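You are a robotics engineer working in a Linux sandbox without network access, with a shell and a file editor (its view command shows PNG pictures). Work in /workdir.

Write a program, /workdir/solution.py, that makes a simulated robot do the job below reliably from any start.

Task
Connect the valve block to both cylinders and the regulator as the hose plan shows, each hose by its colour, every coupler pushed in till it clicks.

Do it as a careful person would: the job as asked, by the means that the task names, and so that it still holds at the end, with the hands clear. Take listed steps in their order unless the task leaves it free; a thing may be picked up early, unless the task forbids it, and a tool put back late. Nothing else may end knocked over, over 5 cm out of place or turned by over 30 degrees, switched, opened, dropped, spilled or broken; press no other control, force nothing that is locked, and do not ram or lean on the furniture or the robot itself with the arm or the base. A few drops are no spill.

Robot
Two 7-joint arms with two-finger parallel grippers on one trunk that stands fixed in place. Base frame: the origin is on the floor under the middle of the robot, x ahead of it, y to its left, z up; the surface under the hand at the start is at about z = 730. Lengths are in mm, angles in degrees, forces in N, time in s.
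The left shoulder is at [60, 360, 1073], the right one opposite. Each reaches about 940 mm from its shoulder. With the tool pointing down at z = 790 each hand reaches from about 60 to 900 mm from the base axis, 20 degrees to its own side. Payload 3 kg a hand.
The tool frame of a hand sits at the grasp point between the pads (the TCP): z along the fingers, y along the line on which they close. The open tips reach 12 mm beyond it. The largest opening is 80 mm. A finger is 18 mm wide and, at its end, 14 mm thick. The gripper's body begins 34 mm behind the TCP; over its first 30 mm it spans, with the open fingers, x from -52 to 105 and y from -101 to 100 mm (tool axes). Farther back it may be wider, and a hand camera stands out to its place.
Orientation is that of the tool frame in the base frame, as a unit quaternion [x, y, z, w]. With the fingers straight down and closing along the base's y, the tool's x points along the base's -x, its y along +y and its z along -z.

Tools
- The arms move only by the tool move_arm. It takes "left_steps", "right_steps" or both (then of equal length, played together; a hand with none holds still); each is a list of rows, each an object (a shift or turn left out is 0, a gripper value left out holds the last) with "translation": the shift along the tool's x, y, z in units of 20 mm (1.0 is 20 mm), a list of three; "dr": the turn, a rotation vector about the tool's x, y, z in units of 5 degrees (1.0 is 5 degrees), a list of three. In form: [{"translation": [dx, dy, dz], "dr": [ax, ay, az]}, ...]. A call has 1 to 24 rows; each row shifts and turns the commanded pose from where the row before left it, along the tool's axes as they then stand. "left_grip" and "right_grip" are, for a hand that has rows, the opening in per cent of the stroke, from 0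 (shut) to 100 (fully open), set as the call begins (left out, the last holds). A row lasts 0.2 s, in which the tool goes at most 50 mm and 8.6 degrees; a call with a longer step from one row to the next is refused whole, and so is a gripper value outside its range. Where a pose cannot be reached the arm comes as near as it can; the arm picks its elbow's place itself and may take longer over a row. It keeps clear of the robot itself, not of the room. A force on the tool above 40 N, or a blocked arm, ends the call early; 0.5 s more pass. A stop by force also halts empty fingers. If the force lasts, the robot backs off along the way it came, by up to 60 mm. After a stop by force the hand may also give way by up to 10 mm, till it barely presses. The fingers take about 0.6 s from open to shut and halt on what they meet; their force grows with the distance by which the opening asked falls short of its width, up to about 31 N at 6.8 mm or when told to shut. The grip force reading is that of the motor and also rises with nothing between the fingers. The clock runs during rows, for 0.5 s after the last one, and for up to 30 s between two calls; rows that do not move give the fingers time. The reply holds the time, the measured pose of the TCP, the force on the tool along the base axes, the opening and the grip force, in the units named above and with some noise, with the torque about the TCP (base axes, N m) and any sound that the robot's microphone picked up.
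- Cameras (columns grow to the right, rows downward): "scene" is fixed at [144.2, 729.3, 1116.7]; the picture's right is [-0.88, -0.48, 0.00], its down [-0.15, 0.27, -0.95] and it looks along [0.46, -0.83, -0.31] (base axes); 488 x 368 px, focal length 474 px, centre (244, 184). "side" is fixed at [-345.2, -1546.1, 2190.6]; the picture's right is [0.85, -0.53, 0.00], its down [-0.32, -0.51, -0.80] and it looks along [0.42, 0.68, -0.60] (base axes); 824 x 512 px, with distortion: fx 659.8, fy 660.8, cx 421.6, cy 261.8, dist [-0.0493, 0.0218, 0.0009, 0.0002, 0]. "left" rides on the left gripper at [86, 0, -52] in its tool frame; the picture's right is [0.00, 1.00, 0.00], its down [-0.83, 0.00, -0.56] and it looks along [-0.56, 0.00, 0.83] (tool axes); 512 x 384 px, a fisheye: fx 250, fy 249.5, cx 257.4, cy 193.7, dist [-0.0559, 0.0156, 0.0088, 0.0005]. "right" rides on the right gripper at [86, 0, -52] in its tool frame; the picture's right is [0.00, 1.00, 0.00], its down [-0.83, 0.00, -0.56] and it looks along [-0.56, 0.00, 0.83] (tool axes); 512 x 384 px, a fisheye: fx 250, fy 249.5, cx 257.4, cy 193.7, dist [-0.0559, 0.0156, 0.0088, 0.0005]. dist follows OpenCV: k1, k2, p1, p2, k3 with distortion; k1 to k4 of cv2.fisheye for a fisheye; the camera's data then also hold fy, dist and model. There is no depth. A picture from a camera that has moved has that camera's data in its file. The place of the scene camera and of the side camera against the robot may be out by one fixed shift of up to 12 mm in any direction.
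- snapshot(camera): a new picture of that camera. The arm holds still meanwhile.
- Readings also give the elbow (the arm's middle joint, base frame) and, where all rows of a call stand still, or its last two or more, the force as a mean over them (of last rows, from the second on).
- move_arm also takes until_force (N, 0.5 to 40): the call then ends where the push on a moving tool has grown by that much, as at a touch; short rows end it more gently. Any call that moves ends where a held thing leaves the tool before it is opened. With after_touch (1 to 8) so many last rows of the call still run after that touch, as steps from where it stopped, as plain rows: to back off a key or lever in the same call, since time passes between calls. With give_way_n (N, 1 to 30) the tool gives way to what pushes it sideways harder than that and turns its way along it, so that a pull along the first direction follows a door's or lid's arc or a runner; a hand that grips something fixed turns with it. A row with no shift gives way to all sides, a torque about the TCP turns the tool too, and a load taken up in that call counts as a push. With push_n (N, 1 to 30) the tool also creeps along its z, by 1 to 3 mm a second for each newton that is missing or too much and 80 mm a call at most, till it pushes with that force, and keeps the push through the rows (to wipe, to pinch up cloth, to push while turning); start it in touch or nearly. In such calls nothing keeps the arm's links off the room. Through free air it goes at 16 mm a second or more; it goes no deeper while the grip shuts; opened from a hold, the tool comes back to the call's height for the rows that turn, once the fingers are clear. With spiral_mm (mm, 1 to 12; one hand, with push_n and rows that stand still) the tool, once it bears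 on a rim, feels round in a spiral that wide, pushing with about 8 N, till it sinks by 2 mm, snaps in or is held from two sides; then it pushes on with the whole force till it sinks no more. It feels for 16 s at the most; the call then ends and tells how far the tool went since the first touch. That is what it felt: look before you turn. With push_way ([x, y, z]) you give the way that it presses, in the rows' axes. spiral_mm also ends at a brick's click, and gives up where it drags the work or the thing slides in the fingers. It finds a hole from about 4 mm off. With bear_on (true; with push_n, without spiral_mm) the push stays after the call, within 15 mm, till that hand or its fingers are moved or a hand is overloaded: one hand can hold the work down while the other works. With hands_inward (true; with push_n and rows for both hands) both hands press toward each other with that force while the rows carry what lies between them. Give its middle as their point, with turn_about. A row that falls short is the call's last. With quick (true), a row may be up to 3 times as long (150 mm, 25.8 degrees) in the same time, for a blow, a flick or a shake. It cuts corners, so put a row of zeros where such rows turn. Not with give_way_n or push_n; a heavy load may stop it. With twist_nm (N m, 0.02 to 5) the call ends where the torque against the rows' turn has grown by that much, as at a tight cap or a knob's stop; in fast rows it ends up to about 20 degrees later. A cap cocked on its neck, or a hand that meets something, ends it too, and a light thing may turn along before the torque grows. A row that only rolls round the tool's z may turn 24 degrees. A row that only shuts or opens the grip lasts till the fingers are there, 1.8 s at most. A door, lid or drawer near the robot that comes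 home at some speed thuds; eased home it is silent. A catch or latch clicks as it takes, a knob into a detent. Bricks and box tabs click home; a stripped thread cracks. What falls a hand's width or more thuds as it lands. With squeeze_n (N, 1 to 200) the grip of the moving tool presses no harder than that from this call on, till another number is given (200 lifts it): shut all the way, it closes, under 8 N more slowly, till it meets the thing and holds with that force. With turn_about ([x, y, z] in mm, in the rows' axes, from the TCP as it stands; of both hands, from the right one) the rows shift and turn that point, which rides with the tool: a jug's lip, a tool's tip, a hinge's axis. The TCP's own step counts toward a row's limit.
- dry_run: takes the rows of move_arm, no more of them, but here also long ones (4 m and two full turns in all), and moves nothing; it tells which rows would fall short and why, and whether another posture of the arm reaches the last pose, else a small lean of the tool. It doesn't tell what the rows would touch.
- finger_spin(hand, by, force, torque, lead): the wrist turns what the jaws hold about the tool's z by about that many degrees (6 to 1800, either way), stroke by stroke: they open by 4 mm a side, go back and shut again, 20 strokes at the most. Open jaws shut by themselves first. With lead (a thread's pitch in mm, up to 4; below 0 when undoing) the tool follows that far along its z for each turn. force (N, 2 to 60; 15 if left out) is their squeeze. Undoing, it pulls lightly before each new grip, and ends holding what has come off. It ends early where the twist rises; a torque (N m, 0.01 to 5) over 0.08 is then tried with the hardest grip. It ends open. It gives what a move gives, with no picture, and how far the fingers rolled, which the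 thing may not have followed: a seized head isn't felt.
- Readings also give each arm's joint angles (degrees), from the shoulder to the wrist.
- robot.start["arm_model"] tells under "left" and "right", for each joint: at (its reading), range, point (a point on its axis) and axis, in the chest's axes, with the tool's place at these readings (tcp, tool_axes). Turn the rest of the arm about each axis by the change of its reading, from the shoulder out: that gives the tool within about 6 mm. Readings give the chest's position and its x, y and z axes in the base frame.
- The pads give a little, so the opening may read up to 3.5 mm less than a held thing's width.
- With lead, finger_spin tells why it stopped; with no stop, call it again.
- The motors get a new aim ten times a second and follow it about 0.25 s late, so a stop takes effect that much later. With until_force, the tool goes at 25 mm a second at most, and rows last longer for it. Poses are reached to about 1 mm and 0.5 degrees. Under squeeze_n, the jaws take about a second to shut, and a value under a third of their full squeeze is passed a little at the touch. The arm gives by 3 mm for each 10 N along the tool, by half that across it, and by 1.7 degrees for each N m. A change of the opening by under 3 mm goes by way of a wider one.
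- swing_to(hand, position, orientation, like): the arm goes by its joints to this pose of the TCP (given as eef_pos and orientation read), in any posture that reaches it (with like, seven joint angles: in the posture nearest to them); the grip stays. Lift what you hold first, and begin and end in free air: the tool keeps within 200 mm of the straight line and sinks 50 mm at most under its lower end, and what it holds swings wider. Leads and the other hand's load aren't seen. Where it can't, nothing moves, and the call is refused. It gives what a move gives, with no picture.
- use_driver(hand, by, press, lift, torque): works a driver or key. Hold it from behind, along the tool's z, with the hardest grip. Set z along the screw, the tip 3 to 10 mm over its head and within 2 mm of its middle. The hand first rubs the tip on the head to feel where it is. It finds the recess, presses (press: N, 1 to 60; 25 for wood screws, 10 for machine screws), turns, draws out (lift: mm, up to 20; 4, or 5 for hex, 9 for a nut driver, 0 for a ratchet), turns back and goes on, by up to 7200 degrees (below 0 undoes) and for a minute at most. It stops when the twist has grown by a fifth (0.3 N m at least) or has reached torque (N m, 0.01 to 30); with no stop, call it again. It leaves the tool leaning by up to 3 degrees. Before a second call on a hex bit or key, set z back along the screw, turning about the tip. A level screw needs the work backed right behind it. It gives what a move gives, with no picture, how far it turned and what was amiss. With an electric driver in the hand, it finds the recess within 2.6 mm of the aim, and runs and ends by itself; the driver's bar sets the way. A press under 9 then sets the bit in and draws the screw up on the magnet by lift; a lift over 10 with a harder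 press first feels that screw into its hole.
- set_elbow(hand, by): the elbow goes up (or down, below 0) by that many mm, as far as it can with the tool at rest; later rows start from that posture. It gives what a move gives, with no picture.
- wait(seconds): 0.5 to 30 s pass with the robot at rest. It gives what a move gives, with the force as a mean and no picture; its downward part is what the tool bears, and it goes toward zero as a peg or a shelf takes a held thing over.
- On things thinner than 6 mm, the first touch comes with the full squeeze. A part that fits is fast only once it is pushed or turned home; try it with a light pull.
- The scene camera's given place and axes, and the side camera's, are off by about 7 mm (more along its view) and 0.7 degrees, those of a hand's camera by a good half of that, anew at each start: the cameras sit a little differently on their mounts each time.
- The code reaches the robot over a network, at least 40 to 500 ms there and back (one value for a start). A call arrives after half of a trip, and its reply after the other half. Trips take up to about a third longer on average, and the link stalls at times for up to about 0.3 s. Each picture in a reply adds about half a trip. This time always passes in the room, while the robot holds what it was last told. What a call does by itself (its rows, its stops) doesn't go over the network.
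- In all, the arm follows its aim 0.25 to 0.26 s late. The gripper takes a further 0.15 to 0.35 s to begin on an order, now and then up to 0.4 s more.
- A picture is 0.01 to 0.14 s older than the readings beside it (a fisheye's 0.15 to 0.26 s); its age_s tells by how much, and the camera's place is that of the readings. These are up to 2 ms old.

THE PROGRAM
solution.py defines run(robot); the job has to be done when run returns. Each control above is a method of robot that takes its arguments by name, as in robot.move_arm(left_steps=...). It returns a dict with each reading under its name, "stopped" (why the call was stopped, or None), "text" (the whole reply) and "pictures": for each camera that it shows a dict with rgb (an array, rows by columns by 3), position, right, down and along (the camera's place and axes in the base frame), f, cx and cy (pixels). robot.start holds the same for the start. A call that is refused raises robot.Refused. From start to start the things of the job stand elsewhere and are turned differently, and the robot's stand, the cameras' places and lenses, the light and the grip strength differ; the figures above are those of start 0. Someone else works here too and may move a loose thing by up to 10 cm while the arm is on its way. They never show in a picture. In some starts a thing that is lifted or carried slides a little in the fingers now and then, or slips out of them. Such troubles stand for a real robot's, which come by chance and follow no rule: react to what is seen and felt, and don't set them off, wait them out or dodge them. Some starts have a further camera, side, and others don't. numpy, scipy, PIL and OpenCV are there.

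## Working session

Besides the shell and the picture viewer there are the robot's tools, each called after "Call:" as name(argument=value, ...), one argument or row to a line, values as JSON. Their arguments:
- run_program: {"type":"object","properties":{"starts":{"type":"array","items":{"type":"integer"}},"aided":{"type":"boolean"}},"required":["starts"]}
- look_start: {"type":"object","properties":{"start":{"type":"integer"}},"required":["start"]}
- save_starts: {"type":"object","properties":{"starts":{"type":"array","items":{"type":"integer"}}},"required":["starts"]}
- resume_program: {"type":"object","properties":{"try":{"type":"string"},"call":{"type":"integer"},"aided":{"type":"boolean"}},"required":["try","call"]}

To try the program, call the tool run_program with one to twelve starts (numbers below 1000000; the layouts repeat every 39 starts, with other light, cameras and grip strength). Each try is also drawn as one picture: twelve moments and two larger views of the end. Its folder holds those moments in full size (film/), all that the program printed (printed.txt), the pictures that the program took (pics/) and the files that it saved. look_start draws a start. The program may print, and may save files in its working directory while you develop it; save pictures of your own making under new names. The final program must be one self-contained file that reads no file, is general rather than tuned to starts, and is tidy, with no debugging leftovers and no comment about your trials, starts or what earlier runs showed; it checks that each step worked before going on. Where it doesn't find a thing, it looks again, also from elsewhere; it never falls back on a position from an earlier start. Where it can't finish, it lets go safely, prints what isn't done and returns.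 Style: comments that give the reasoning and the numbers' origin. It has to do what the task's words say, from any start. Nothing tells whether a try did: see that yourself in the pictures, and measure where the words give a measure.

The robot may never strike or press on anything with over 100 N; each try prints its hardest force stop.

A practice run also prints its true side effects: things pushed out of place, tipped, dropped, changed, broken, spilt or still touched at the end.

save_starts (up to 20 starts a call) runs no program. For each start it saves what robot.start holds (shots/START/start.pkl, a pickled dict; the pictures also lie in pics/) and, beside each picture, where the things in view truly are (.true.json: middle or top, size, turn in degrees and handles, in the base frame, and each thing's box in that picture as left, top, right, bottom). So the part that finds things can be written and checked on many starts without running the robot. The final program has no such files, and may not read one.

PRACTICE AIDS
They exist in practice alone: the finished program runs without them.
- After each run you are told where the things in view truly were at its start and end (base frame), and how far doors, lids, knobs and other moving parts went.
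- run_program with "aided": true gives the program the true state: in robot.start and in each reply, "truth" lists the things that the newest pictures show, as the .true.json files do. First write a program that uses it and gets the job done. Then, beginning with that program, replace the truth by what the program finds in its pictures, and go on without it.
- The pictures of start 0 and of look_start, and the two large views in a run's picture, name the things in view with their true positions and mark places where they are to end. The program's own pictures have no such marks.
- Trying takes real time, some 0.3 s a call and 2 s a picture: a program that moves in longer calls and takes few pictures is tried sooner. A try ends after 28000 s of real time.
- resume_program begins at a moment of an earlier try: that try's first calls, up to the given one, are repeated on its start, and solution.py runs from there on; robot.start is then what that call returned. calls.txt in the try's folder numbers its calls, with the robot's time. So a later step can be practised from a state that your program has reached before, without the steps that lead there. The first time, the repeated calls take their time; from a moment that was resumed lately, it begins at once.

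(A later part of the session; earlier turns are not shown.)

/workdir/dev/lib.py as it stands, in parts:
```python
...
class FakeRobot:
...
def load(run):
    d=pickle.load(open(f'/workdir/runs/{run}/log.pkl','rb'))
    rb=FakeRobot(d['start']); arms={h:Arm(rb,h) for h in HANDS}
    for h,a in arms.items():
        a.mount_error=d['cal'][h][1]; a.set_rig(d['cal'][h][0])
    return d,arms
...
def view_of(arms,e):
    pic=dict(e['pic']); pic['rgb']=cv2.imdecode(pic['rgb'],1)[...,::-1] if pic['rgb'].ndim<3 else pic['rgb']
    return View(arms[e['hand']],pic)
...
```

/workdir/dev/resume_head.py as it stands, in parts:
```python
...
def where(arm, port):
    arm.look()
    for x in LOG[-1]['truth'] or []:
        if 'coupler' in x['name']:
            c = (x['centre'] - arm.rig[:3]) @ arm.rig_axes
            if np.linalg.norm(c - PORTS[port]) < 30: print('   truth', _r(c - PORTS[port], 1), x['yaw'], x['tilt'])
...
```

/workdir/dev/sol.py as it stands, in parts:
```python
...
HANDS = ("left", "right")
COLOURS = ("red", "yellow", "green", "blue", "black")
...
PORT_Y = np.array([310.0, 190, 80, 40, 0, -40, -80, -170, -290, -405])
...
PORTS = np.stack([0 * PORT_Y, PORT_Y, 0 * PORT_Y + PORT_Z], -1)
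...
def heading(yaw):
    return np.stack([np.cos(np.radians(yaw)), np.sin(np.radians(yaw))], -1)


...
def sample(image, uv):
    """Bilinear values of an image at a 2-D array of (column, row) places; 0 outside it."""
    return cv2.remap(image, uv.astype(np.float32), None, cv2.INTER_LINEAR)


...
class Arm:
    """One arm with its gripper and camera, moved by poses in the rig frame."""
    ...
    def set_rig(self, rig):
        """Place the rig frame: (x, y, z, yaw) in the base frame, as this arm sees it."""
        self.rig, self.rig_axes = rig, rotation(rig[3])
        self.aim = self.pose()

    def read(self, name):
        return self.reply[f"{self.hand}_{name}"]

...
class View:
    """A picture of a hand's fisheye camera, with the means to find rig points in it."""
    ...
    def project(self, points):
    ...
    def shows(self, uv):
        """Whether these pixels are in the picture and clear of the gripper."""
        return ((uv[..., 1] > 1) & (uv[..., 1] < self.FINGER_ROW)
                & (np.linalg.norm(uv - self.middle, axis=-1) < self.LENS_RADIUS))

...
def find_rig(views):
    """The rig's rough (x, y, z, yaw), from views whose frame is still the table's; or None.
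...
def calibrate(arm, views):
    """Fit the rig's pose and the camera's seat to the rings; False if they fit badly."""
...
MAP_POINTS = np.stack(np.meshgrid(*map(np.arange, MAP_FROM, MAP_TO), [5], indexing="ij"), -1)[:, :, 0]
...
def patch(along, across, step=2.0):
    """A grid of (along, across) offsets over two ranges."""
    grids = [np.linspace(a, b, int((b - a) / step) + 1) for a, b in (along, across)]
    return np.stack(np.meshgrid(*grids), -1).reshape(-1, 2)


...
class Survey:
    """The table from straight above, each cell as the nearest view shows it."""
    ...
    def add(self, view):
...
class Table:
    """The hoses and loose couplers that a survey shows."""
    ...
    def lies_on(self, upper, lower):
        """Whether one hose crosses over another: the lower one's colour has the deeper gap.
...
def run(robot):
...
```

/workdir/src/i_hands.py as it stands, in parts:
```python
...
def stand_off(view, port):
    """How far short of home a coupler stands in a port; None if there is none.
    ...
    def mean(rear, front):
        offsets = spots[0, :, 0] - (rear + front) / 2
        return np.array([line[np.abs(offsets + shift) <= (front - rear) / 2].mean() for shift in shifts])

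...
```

View /workdir/runs/021_start45/film.png

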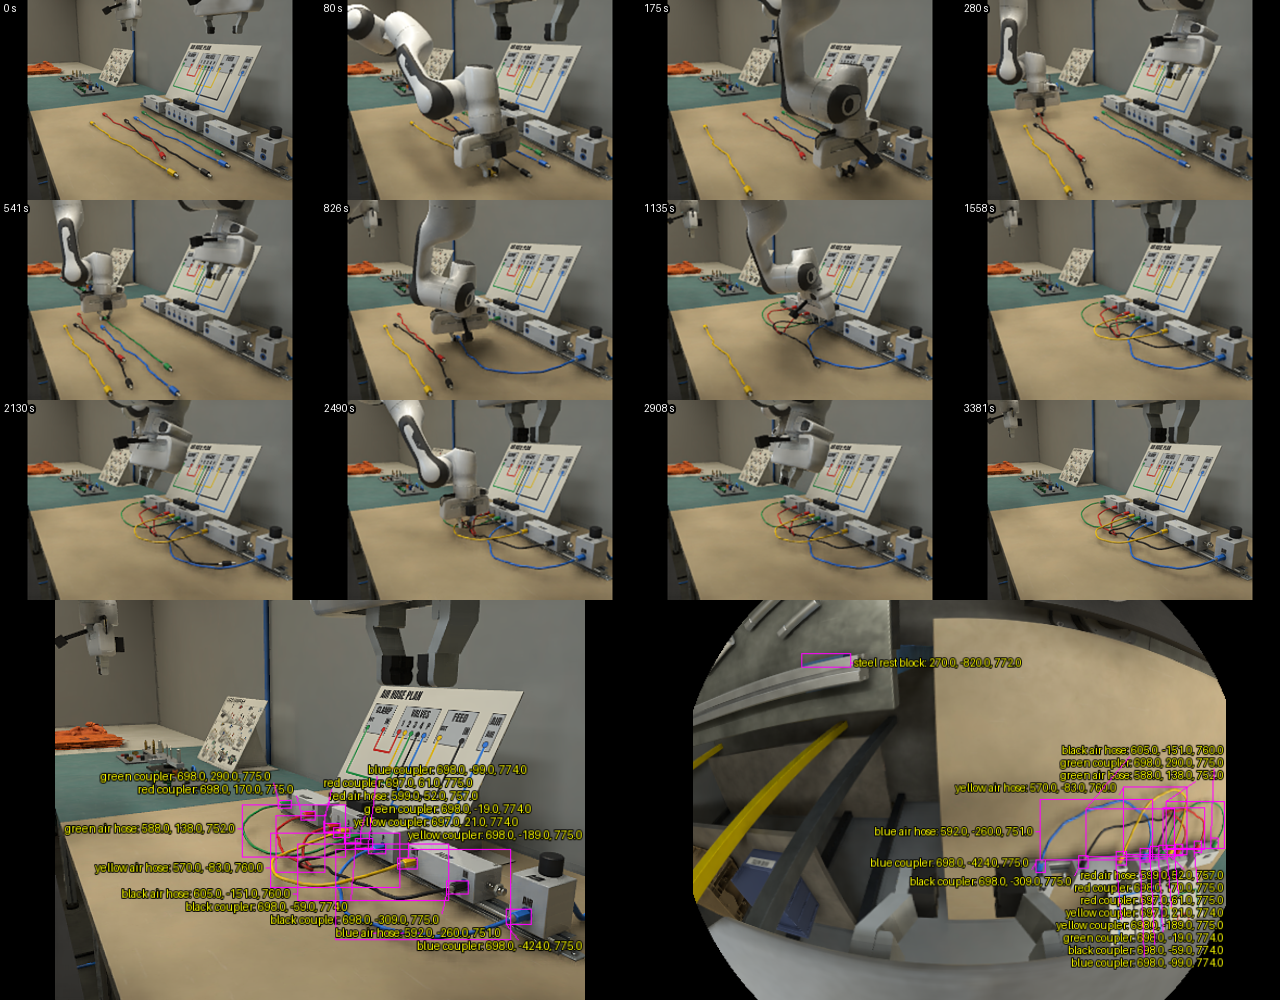

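```bash
cd /workdir; python - <<'E'
import cv2,glob,json,numpy as np
fs=sorted(glob.glob('runs/021_start45/film/*.png'))
ims=[cv2.imread(f) for f in fs]; print(ims[0].shape)
sel=[0,3,4,5,6,7]
im=np.vstack([np.hstack([ims[i] for i in sel[k:k+2]]) for k in (0,2,4)])
cv2.imwrite('view/a.png',im); print(im.shape)
print(open('runs/021_start45/pics/005_left.json').read())
E
cat runs/021_start45/printed.txt | head -5; ls runs | grep -i "start6$\|start45\|start84"
```

```text
(400, 640, 3)
(1200, 1280, 3)
{"position": [545.8, 45.5, 1035.7], "right": [0.0058, 1.0, -0.0], "down": [0.2764, -0.0016, 0.9611], "along": [0.9611, -0.0056, -0.2764], "f": 250.0, "cx": 257.4, "cy": 193.7, "fy": 249.5, "dist": [-0.0559, 0.0156, 0.0088, 0.0005], "model": "fisheye", "age_s": 0.194}
rake black: the hose is caught
shift black: the fingers didn't close on it alone
rake black: the hose is caught
rake red: the hose is caught
shift black: the fingers didn't close on it alone
018_start6
021_start45
```

View /workdir/view/a.png

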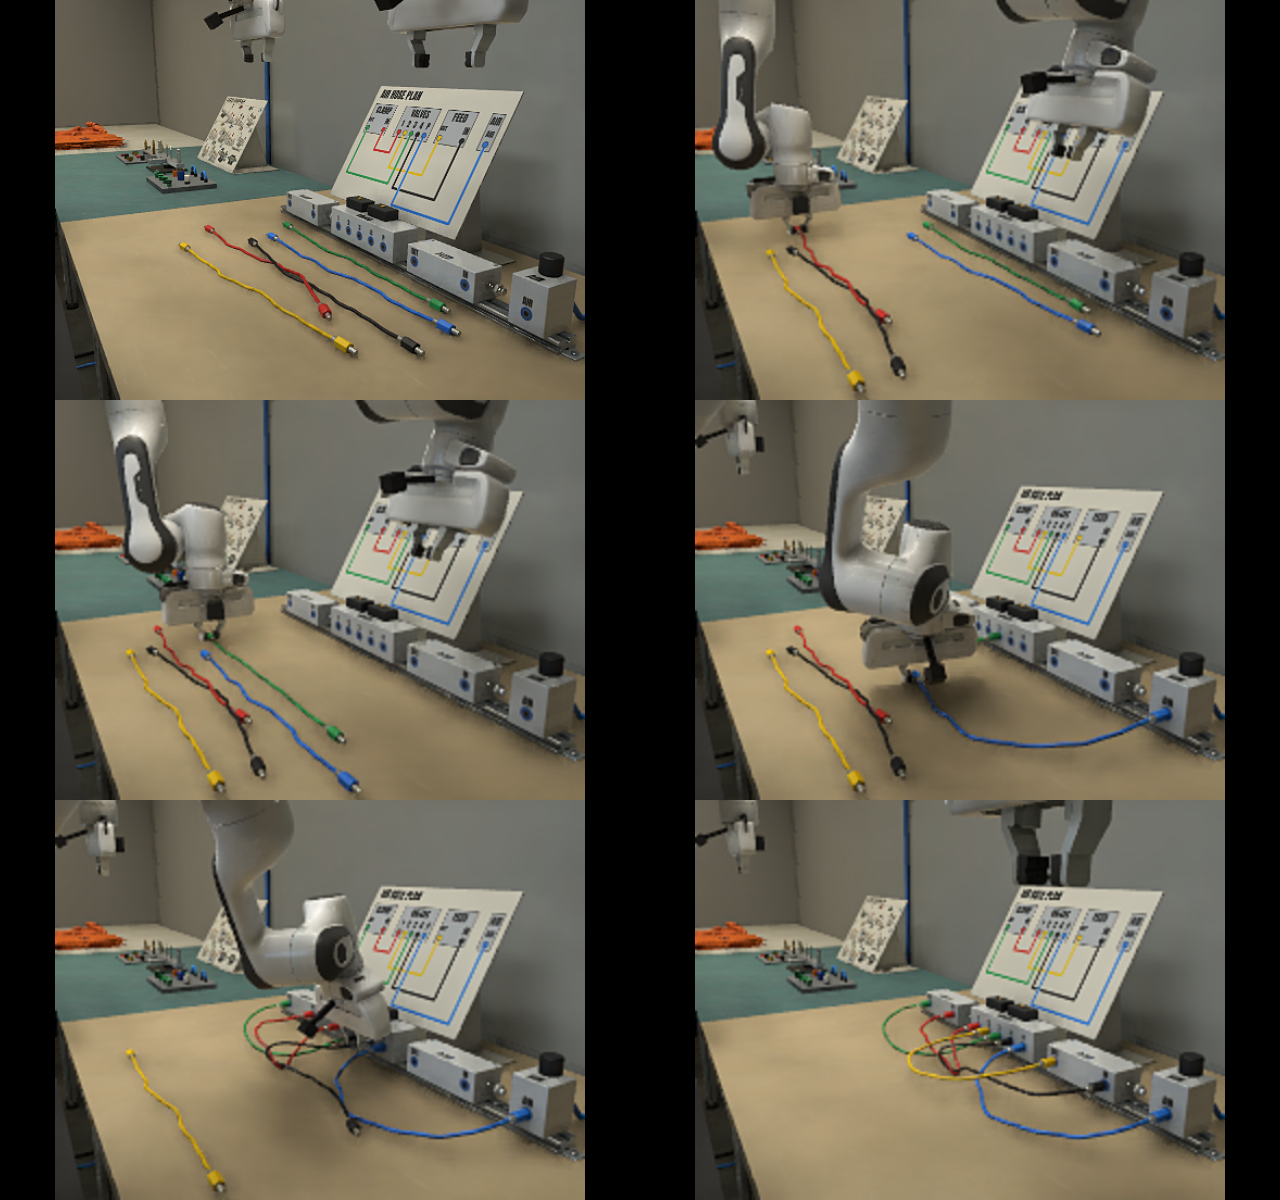

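```bash
cd /workdir; awk '$2>1400 && $2<1750' runs/021_start45/calls.txt | awk '{printf "%s:%s:%s ", $1,$2,substr($4,1,2)}'; echo; ls runs/021_start45/pics | grep png | awk -F_ '$1>700 && $1<900' | tr '\n' ' '
```

```text
727:1400.4:mo 728:1405.1:mo 729:1405.3:sn 730:1406.7:mo 731:1406.8:sn 732:1408.2:mo 733:1408.3:sn 734:1410.2:mo 735:1410.4:sn 736:1412.1:mo 737:1413.0:mo 738:1413.2:sn 739:1414.5:mo 740:1414.7:sn 741:1416.0:mo 742:1416.2:sn 743:1418.0:mo 744:1418.1:sn 745:1420.3:mo 746:1421.2:mo 747:1421.3:sn 748:1424.3:mo 749:1424.5:sn 750:1429.2:sw 751:1432.5:mo 752:1432.7:sn 753:1435.7:mo 754:1435.8:sn 755:1439.7:mo 756:1440.5:mo 757:1440.7:sn 758:1443.6:mo 759:1445.3:mo 760:1446.2:mo 761:1447.0:mo 762:1447.9:mo 763:1449.5:mo 764:1450.8:mo 765:1453.8:mo 766:1454.7:mo 767:1456.3:mo 768:1457.6:mo 769:1459.2:mo 770:1461.5:mo 771:1461.6:sn 772:1464.4:mo 773:1464.6:sn 774:1465.3:sn 775:1468.1:mo 776:1469.0:mo 777:1469.1:sn 778:1472.9:mo 779:1473.0:sn 780:1476.8:mo 781:1478.5:mo 782:1479.3:mo 783:1480.2:mo 784:1482.1:mo 785:1483.1:mo 786:1485.0:mo 787:1486.7:mo 788:1487.9:mo 789:1489.4:mo 790:1491.9:mo 791:1492.0:sn 792:1494.9:mo 793:1495.0:sn 794:1495.9:sn 795:1498.7:mo 796:1498.8:sn 797:1502.7:mo 798:1502.8:sn 799:1508.3:mo 800:1509.1:mo 801:1511.2:mo 802:1511.3:sn 803:1516.9:mo 804:1520.2:mo 805:1522.6:mo 806:1523.5:mo 807:1525.1:mo 808:1527.0:mo 809:1529.4:mo 810:1530.2:mo 811:1531.9:mo 812:1533.2:mo 813:1534.6:mo 814:1536.9:mo 815:1537.1:sn 816:1540.1:mo 817:1540.3:sn 818:1544.2:mo 819:1544.4:sn 820:1547.2:mo 821:1547.3:sn 822:1550.9:mo 823:1552.9:mo 824:1553.1:sn 825:1558.4:mo 826:1563.0:mo 827:1563.2:sn 828:1566.6:mo 829:1568.4:mo 830:1569.2:mo 831:1570.1:mo 832:1572.0:mo 833:1573.0:mo 834:1574.5:mo 835:1577.2:mo 836:1578.3:mo 837:1579.9:mo 838:1581.2:mo 839:1582.6:mo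 840:1585.3:mo 841:1585.5:sn 842:1588.3:mo 843:1588.5:sn 844:1592.4:mo 845:1592.5:sn 846:1595.5:mo 847:1595.7:sn 848:1599.7:mo 849:1599.9:sn 850:1603.0:mo 851:1604.7:mo 852:1606.6:mo 853:1607.6:mo 854:1609.5:mo 855:1611.2:mo 856:1612.4:mo 857:1613.9:mo 858:1616.2:mo 859:1616.3:sn 860:1619.2:mo 861:1619.3:sn 862:1620.2:sn 863:1623.0:mo 864:1623.1:sn 865:1627.4:mo 866:1627.5:sn 867:1631.0:mo 868:1632.7:mo 869:1633.6:mo 870:1635.4:mo 871:1636.7:mo 872:1638.4:mo 873:1640.0:mo 874:1641.3:mo 875:1642.8:mo 876:1644.8:mo 877:1645.0:sn 878:1647.9:mo 879:1648.0:sn 880:1648.8:sn 881:1651.7:mo 882:1651.9:sn 883:1655.9:mo 884:1656.0:sn 885:1659.5:mo 886:1661.1:mo 887:1662.8:mo 888:1664.5:mo 889:1666.7:mo 890:1667.5:mo 891:1669.2:mo 892:1670.5:mo 893:1672.7:mo 894:1675.7:mo 895:1675.9:sn 896:1678.9:mo 897:1679.1:sn 898:1681.5:sw 899:1681.7:sn 900:1684.5:mo 901:1684.7:sn 902:1688.8:mo 903:1689.7:mo 904:1692.5:mo 905:1692.7:sn 906:1698.9:mo 907:1703.3:mo 908:1704.2:mo 909:1705.8:mo 910:1706.7:mo 911:1707.6:mo 912:1709.4:mo 913:1710.9:mo 914:1712.8:mo 915:1714.4:mo 916:1715.7:mo 917:1717.1:mo 918:1720.8:mo 919:1721.0:sn 920:1723.9:mo 921:1724.1:sn 922:1728.3:mo 923:1728.4:sn 924:1731.4:mo 925:1731.6:sn 926:1735.7:mo 927:1738.5:mo 928:1738.7:sn 929:1741.9:mo 930:1742.1:sn 931:1746.6:mo 
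701_left.png 703_left.png 707_right.png 716_right.png 725_right.png 727_right.png 729_left.png 731_left.png 734_left.png 750_left.png 752_left.png 754_right.png 757_right.png 759_right.png 767_right.png 775_left.png 779_left.png 781_left.png 783_left.png 785_left.png 787_left.png 791_right.png 793_right.png 795_right.png 797_right.png 800_right.png 802_right.png 804_right.png 806_right.png 809_right.png 811_right.png 814_left.png 816_left.png 819_right.png 833_right.png 835_right.png 836_left.png 839_left.png 841_right.png 854_right.png 856_right.png 857_left.png 859_left.png 861_right.png 865_left.png 878_right.png 880_right.png 882_left.png 884_left.png 887_left.png 891_right.png 
```

```bash
cd /workdir; python - <<'E'
import cv2,glob,json,numpy as np
fs=sorted(glob.glob('runs/021_start45/pics/*.json'),key=lambda f:int(f.split('/')[-1].split('_')[0]))
out=[]
for f in fs:
    j=json.load(open(f))
    if abs(j['along'][0]-0.56)<0.03 and j['position'][2]<945:
        out.append((f,j)); print(f.split('/')[-1][:-5],round(j['position'][1]+19),round(j['position'][2]-782),end=' | ')
tiles=[]
for f,j in out:
    if abs(j['position'][1]+19-80)<10:
        im=cv2.imread(f[:-4]+'png')[60:260,157:357]; im=cv2.resize(im,None,fx=2,fy=2); cv2.putText(im,f.split('/')[-1][:-5],(5,25),0,0.8,(0,0,255),2); tiles.append(im)
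tiles=tiles[:6]
while len(tiles)%3: tiles.append(tiles[0]*0)
cv2.imwrite('view/a.png',np.vstack([np.hstack(tiles[k:k+3]) for k in range(0,len(tiles),3)]))
E
```

```text
775_left 308 140 | 779_left 187 143 | 781_left 79 143 | 783_left 77 128 | 785_left 78 154 | 787_left 38 144 | 791_right -3 135 | 793_right -43 135 | 795_right -83 135 | 797_right -174 135 | 800_right -293 138 | 802_right -295 121 | 804_right -294 147 | 806_right -409 136 | 1142_right -290 136 | 1144_right -291 121 | 1146_right -292 145 | 1183_right -291 137 | 1185_right -293 122 | 1187_right -293 146 | 1248_right -293 137 | 1251_right -292 122 | 1253_right -292 146 | 1290_right -291 136 | 1292_right -292 122 | 1294_right -289 147 | 
```

View /workdir/view/a.png

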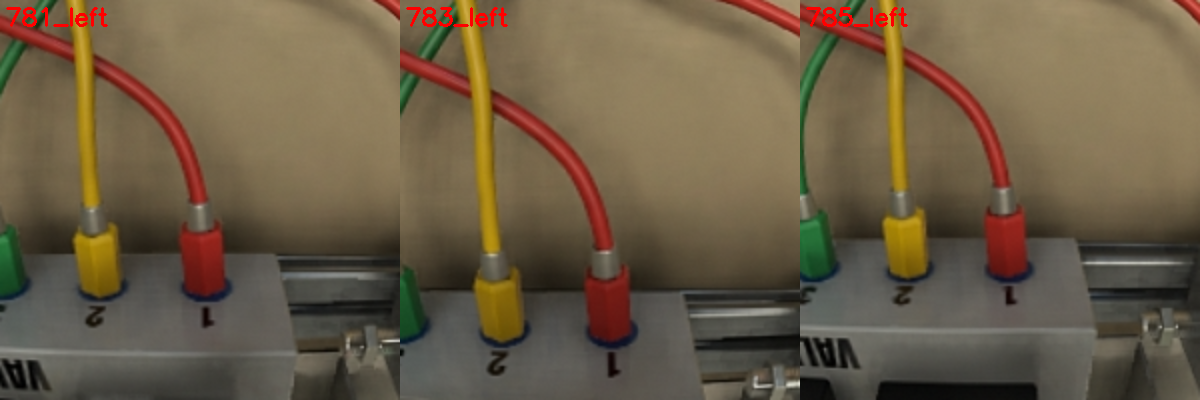

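Call:
save_starts(
  starts=[45],
)

```text
shots/45: start.pkl, pics/000_scene.true.json, pics/000_right.true.json, pics/000_left.true.json, pics/000_side.true.json
```

```bash
cd /workdir; cat > dev/pics.py <<'E'
import sys; sys.path.insert(0,'/workdir')
from dev.lib import *
import json
def pics_of(run):
    fs=sorted(glob.glob(f'/workdir/runs/{run}/pics/*.json'),key=lambda f:int(f.split('/')[-1].split('_')[0]))
    out=[]
    for f in fs:
        if f.endswith('true.json'): continue
        name=f.split('/')[-1][:-5]; k,cam=name.split('_')
        if cam in HANDS: out.append((int(k),cam,f))
    return out
def pic(f):
    j=json.load(open(f)); j={k:(np.array(v) if isinstance(v,list) else v) for k,v in j.items()}
    j['rgb']=cv2.imread(f[:-4]+'png')[...,::-1]; return j
def arms_of(run):
    n=int(run.split('start')[1])
    start=pickle.load(open(f'/workdir/shots/{n}/start.pkl','rb'))
    rb=FakeRobot(start); arms={h:Arm(rb,h) for h in HANDS}
    rig=find_rig([View(a,start['pictures'][h]) for h,a in arms.items()])
    P=pics_of(run)
    for h,a in arms.items():
        a.set_rig(rig)
        mine=[pic(f) for k,c,f in P if c==h and 0<k<32]
        mine=[m for m in mine if m['along'][2]<-0.35][:5]
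        assert calibrate(a,[View(a,m) for m in mine])
    return arms,P
def set_table(arms,P,k):
    for h,a in arms.items():
        for kk,c,f in P[::-1]:
            if kk<k and c==h:
                p=pic(f)
                if p['along'][2]<-0.95: Survey().add(View(a,p)); break
E
cat > dev/t1.py <<'E'
from pics import *
arms,P=arms_of('021_start45'); set_table(arms,P,775)
tiles=[]
for k,c,f in P:
    if 775<=k<=806:
        v=View(arms[c],pic(f)); port=np.abs(PORT_Y-v.place[1]).argmin()
        spots = np.insert(patch((-70, -8), (-1, 1), 0.5), 2, 5, 1).reshape(5, -1, 3)
        ratio = sample(v.rgb, v.project(PORTS[port] + spots)) / v.arm.table_colour
        line=np.log(ratio.min(-1).mean(0)+0.05)
        m=lambda a,b:line[(spots[0,:,0]>=a)&(spots[0,:,0]<=b)].mean().round(2)
        print(k,port,stand_off(v,port),m(-26,-16),m(-37,-27),m(-46,-38),v.arm.table_colour)
        g=np.insert(np.stack(np.meshgrid(np.arange(-70,5,0.25),np.arange(-20,20.1,0.25),indexing='ij'),-1),2,5,-1)
        im=np.ascontiguousarray(sample(v.rgb,v.project(PORTS[port]+g))[::-1,::-1].astype(np.uint8)); im[:,80,1]=255
        cv2.putText(im,str(k),(3,20),0,0.7,(255,255,0),2); tiles.append(im)
cv2.imwrite('/workdir/view/a.png',np.vstack([np.hstack(tiles[:7]),np.hstack(tiles[7:14])])[...,::-1])
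E
cd dev; python t1.py
```

```text
775 0 0.5 -1.34 -0.33 -1.31 [170.15625 151.1416  113.84375]
779 1 0.0 -1.26 -0.3 -1.13 [170.15625 151.1416  113.84375]
781 2 None -1.24 -0.55 -0.59 [170.15625 151.1416  113.84375]
783 2 None -1.42 -0.57 -0.7 [170.15625 151.1416  113.84375]
785 2 None -1.21 -0.51 -0.58 [170.15625 151.1416  113.84375]
787 3 0.0 -1.82 -0.35 -1.52 [170.15625 151.1416  113.84375]
791 4 0.5 -1.08 -0.08 -0.94 [146.03027 133.      102.     ]
793 5 0.0 -1.31 -0.14 -1.32 [146.03027 133.      102.     ]
795 6 1.5 -1.12 -0.03 -0.78 [146.03027 133.      102.     ]
797 7 1.0 -1.47 -0.11 -1.08 [146.03027 133.      102.     ]
800 8 None -1.51 -0.49 -0.55 [146.03027 133.      102.     ]
802 8 None -1.47 -0.4 -0.66 [146.03027 133.      102.     ]
804 8 None -1.44 -0.31 -0.49 [146.03027 133.      102.     ]
806 9 0.5 -1.33 -0.28 -1.14 [146.03027 133.      102.     ]
```

View /workdir/view/a.png

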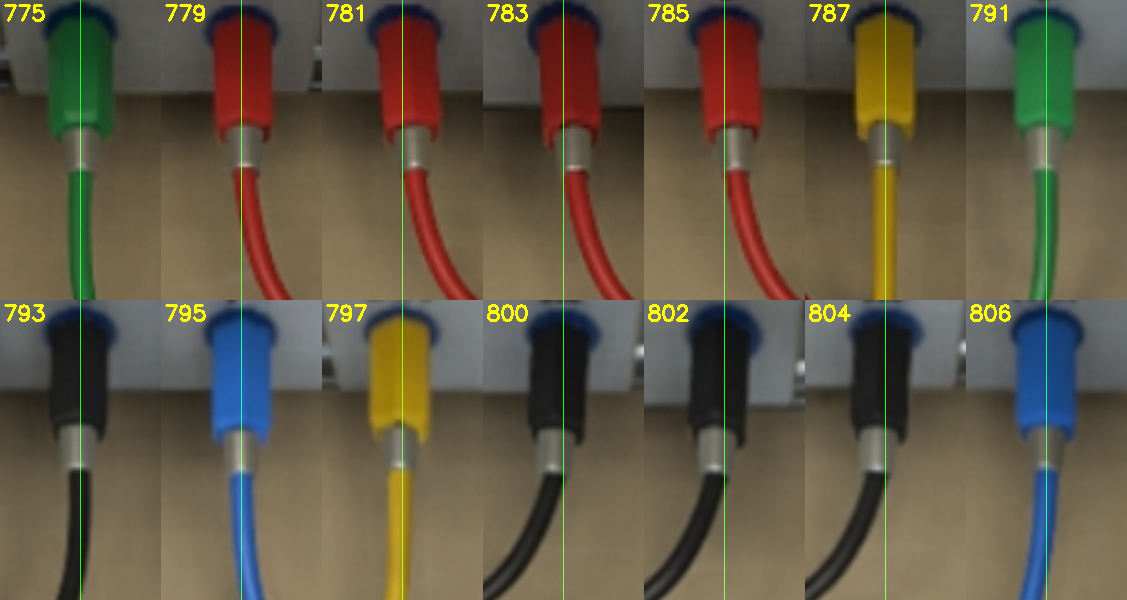

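```bash
cd /workdir; cat > dev/t2.py <<'E'
from pics import *
run=sys.argv[1]; a,b=int(sys.argv[2]),int(sys.argv[3])
arms,P=arms_of(run)
tiles=[]; cur=[]; last=None
groups=[]
for k,c,f in P:
    p=pic(f)
    if p['along'][2]<-0.95 and k>20:
        if last is None or k-last>6: groups.append([])
        groups[-1].append((k,c,p)); last=k
for g in groups[a:b]:
    best=np.full(MAP_POINTS.shape[:2],np.inf); im=np.zeros((*best.shape,3),np.float32)
    S=Survey()
    for k,c,p in g:
        v=View(arms[c],p); uv=v.project(MAP_POINTS); S.add(v)
        d=np.where(v.shows(uv),((MAP_POINTS-v.place)**2).sum(-1)/v.place[2],np.inf)
        n=d<best; im[n]=(sample(v.rgb,uv)/v.arm.table_colour*170)[n]; best[n]=d[n]
    T=Table(S,np.array([2,0,0,1,2,4,3,1,4,3]),np.zeros(10,bool))
    print(g[0][0],[(COLOURS[u],COLOURS[l]) for u in T.hoses for l in T.hoses if u!=l and T.lies_on(u,l)])
    im=np.ascontiguousarray(np.clip(im,0,255).astype(np.uint8)[::-1,::-1][:,150:1000]); cv2.putText(im,str(g[0][0]),(3,30),0,1,(255,255,0),2); tiles.append(im)
while len(tiles)%2: tiles.append(tiles[0]*0)
cv2.imwrite('/workdir/view/a.png',np.vstack([np.hstack(tiles[k:k+2]) for k in range(0,len(tiles),2)])[...,::-1])
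E
cd dev; python t2.py 021_start45 0 8
```

```text
37 [('black', 'red')]
71 [('black', 'red')]
102 [('black', 'red')]
129 [('black', 'red')]
159 [('black', 'red')]
185 [('black', 'red')]
210 [('black', 'red')]
233 [('black', 'red')]
```

View /workdir/view/a.png

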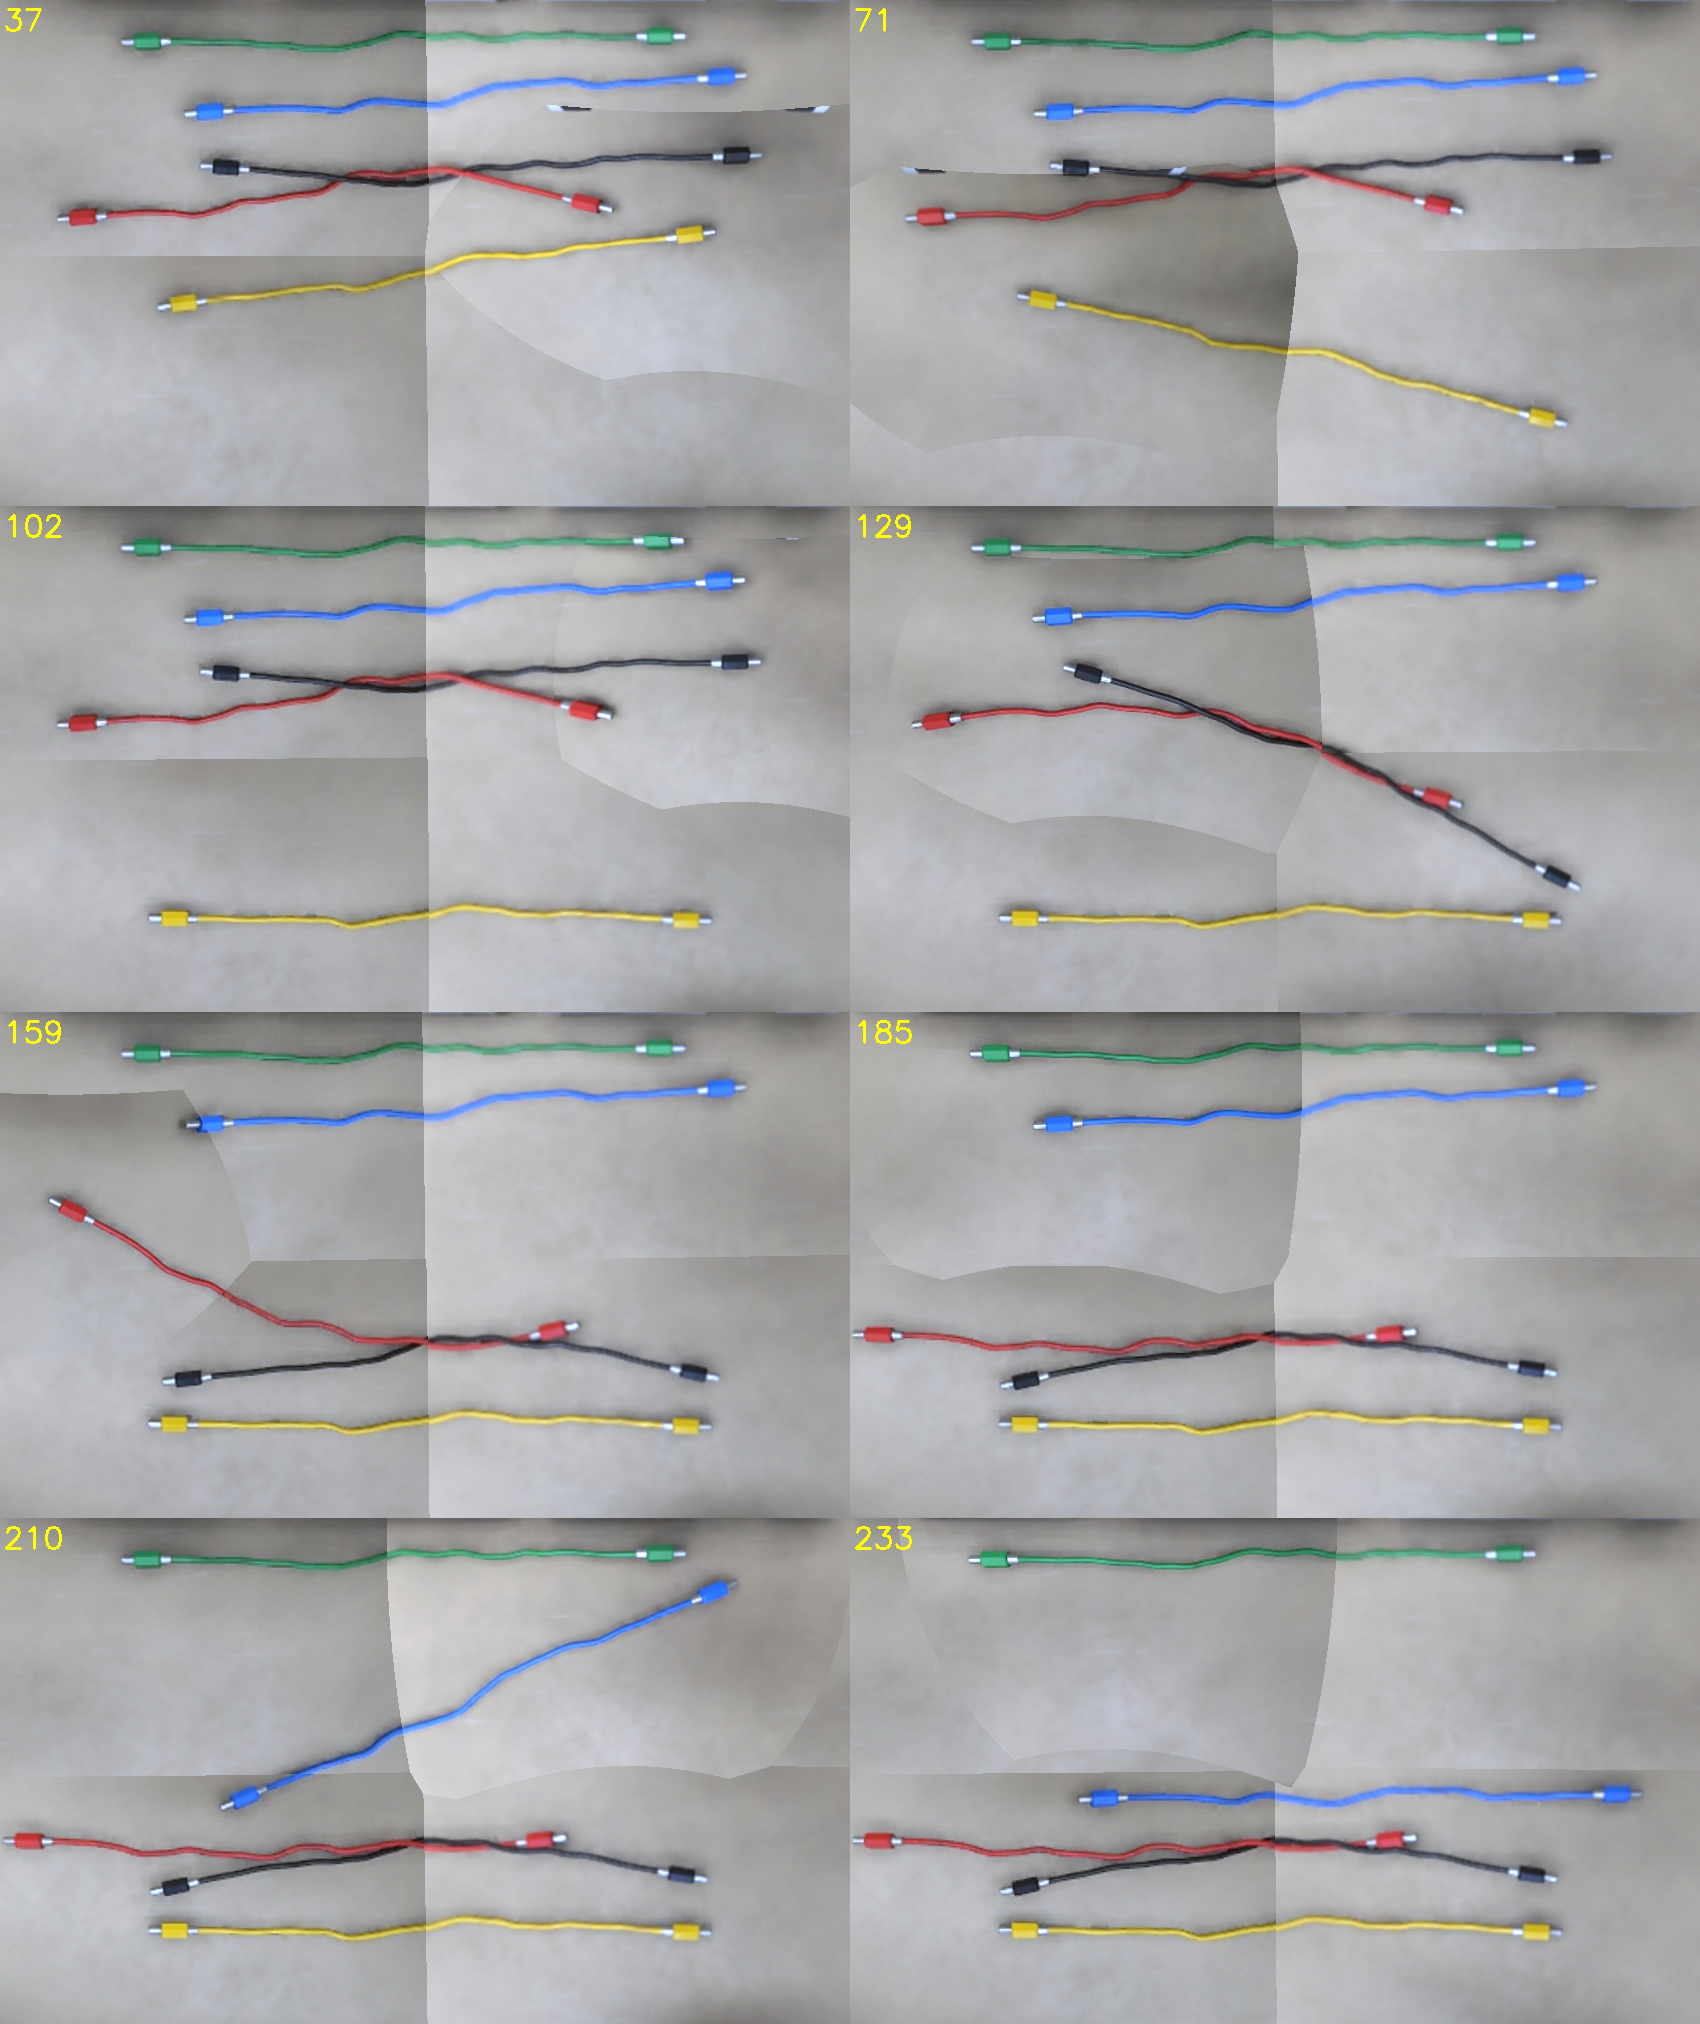

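```bash
cd /workdir; cat > dev/chk.py <<'E'
from pics import *
items=[]
g=np.insert(np.stack(np.meshgrid(np.arange(-70,5.1,0.5),np.arange(-20,20.1,0.5),indexing='ij'),-1),2,5,-1)
for path in sorted(glob.glob('/workdir/runs/01[4-9]_*')+glob.glob('/workdir/runs/020*')):
    run=path.split('/')[-1]
    try: d,arms=load(run)
    except Exception as e: continue
    for e in d['log']:
        p=e['pose']
        if e.get('table') is None or 'filled' not in e: continue
        if abs(p[4])<2 and abs(p[3])<2 and -40<p[0]<-20 and 115<p[2]<160:
            v=view_of(arms,e); v.arm.table_colour=e['table']
            port=np.abs(PORT_Y-p[1]).argmin()
            for q in range(10):
                if abs(PORT_Y[q]-p[1])<50:
                    items.append(dict(run=run,n=e['n'],port=q,own=q==port,filled=bool(e['filled'][q]),old=stand_off(v,q),ratio=sample(v.rgb,v.project(PORTS[q]+g))/e['table']))
arms,P=arms_of('021_start45'); set_table(arms,P,775)
for k,c,f in P:
    if 775<=k<=806 or k in (1142,1144,1146,1183,1185,1187,1248,1251,1253,1290,1292,1294):
        v=View(arms[c],pic(f)); q=np.abs(PORT_Y-v.place[1]).argmin()
        items.append(dict(run='021_start45',n=k,port=q,own=True,filled=k<900,old=stand_off(v,q),ratio=sample(v.rgb,v.project(PORTS[q]+g))/v.arm.table_colour))
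pickle.dump(items,open('/workdir/dev/chk.pkl','wb'))
import collections
print(collections.Counter((i['own'],i['filled'],i['old'] is None) for i in items))
E
cd dev; python chk.py; grep -h "air hose" /dev/null; ls /workdir/runs | cut -c1-3 | uniq -c | tail -8
```

```text
Counter({(np.True_, True, False): 367, (np.False_, True, False): 320, (np.True_, False, True): 157, (np.False_, False, True): 36, (True, True, True): 6, (np.False_, True, True): 2})
      6 014
      1 015
      1 016
      6 017
      6 018
     12 019
     12 020
     12 021
```

```bash
cd /workdir; cat > dev/chk2.py <<'E'
from pics import *
items=pickle.load(open('/workdir/dev/chk.pkl','rb'))
def so(it,fan=9,w=3):
    along, shifts = np.arange(-70, -8, 0.5), np.arange(-3, 15, 0.5)
    spots = along[:, None] * heading(np.arange(-fan, fan+1))[:, None]
    uv=np.stack([(spots[...,1]+20)*2,(spots[...,0]+70)*2],-1)
    ratio=sample(it['ratio'].astype(np.float32),uv)
    lines = np.log(ndimage.uniform_filter1d(ratio.min(-1), w, axis=0) + 0.05)
    def mean(rear, front):
        return np.array([lines[:, np.abs(along + shift - (rear+front)/2) <= (front - rear) / 2].mean(1) for shift in shifts])
    c = (mean(-37, -27) - np.maximum(mean(-26, -16), mean(-46, -38))).max(1)
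    return shifts[c.argmax()],c.max()
for fan,w in ((1,3),(9,3),(9,5),(12,5)):
    R=np.array([so(it,fan,w) for it in items]); f=np.array([it['filled'] for it in items]); own=np.array([it['own'] for it in items])
    print(fan,w,'filled own',np.sort(R[f&own,1])[:8].round(2),'other',np.sort(R[f&~own,1])[:4].round(2),'empty',np.sort(R[~f,1])[-8:].round(2),'short',np.percentile(R[f&own,0],[0,5,50,95,99,100]))
R=np.array([so(it,9,3) for it in items])
sel=[i for i in np.argsort(-R[:,1]) if not f[i]][:12]+[i for i in np.argsort(R[:,1]) if f[i]][:12]
tiles=[]
for i in sel:
    im=np.ascontiguousarray(cv2.resize(np.clip(items[i]['ratio']*170,0,255).astype(np.uint8)[::-1,::-1],None,fx=2,fy=2)); cv2.putText(im,f"{R[i,1]:.2f} {R[i,0]}",(3,20),0,0.6,(255,255,0),2); cv2.putText(im,items[i]['run'][1:],(3,290),0,0.5,(255,255,0),1); tiles.append(im)
cv2.imwrite('/workdir/view/a.png',np.vstack([np.hstack(tiles[k:k+8]) for k in range(0,24,8)])[...,::-1])
E
cd dev; python chk2.py
```

```text
1 3 filled own [0.16 0.26 0.3  0.31 0.43 0.52 0.75 0.76] other [0.5  0.66 0.67 0.69] empty [-0.01 -0.    0.08  0.16  0.19  0.2   0.25  0.32] short [-1.5 -0.5  0.   1.   1.5  1.5]
9 3 filled own [0.74 0.75 0.76 0.78 0.78 0.79 0.79 0.79] other [0.75 0.76 0.76 0.77] empty [0.28 0.3  0.31 0.32 0.33 0.33 0.37 0.42] short [-1.5 -0.5  0.   1.   1.5  1.5]
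9 5 filled own [0.74 0.75 0.75 0.76 0.77 0.77 0.77 0.78] other [0.74 0.74 0.75 0.75] empty [0.26 0.27 0.28 0.3  0.3  0.33 0.34 0.42] short [-1.5 -0.5  0.   1.   1.5  1.5]
12 5 filled own [0.74 0.75 0.75 0.76 0.77 0.77 0.77 0.78] other [0.74 0.74 0.75 0.75] empty [0.32 0.33 0.33 0.34 0.4  0.42 0.44 0.53] short [-1.5 -0.5  0.   1.   1.5  1.5]
```

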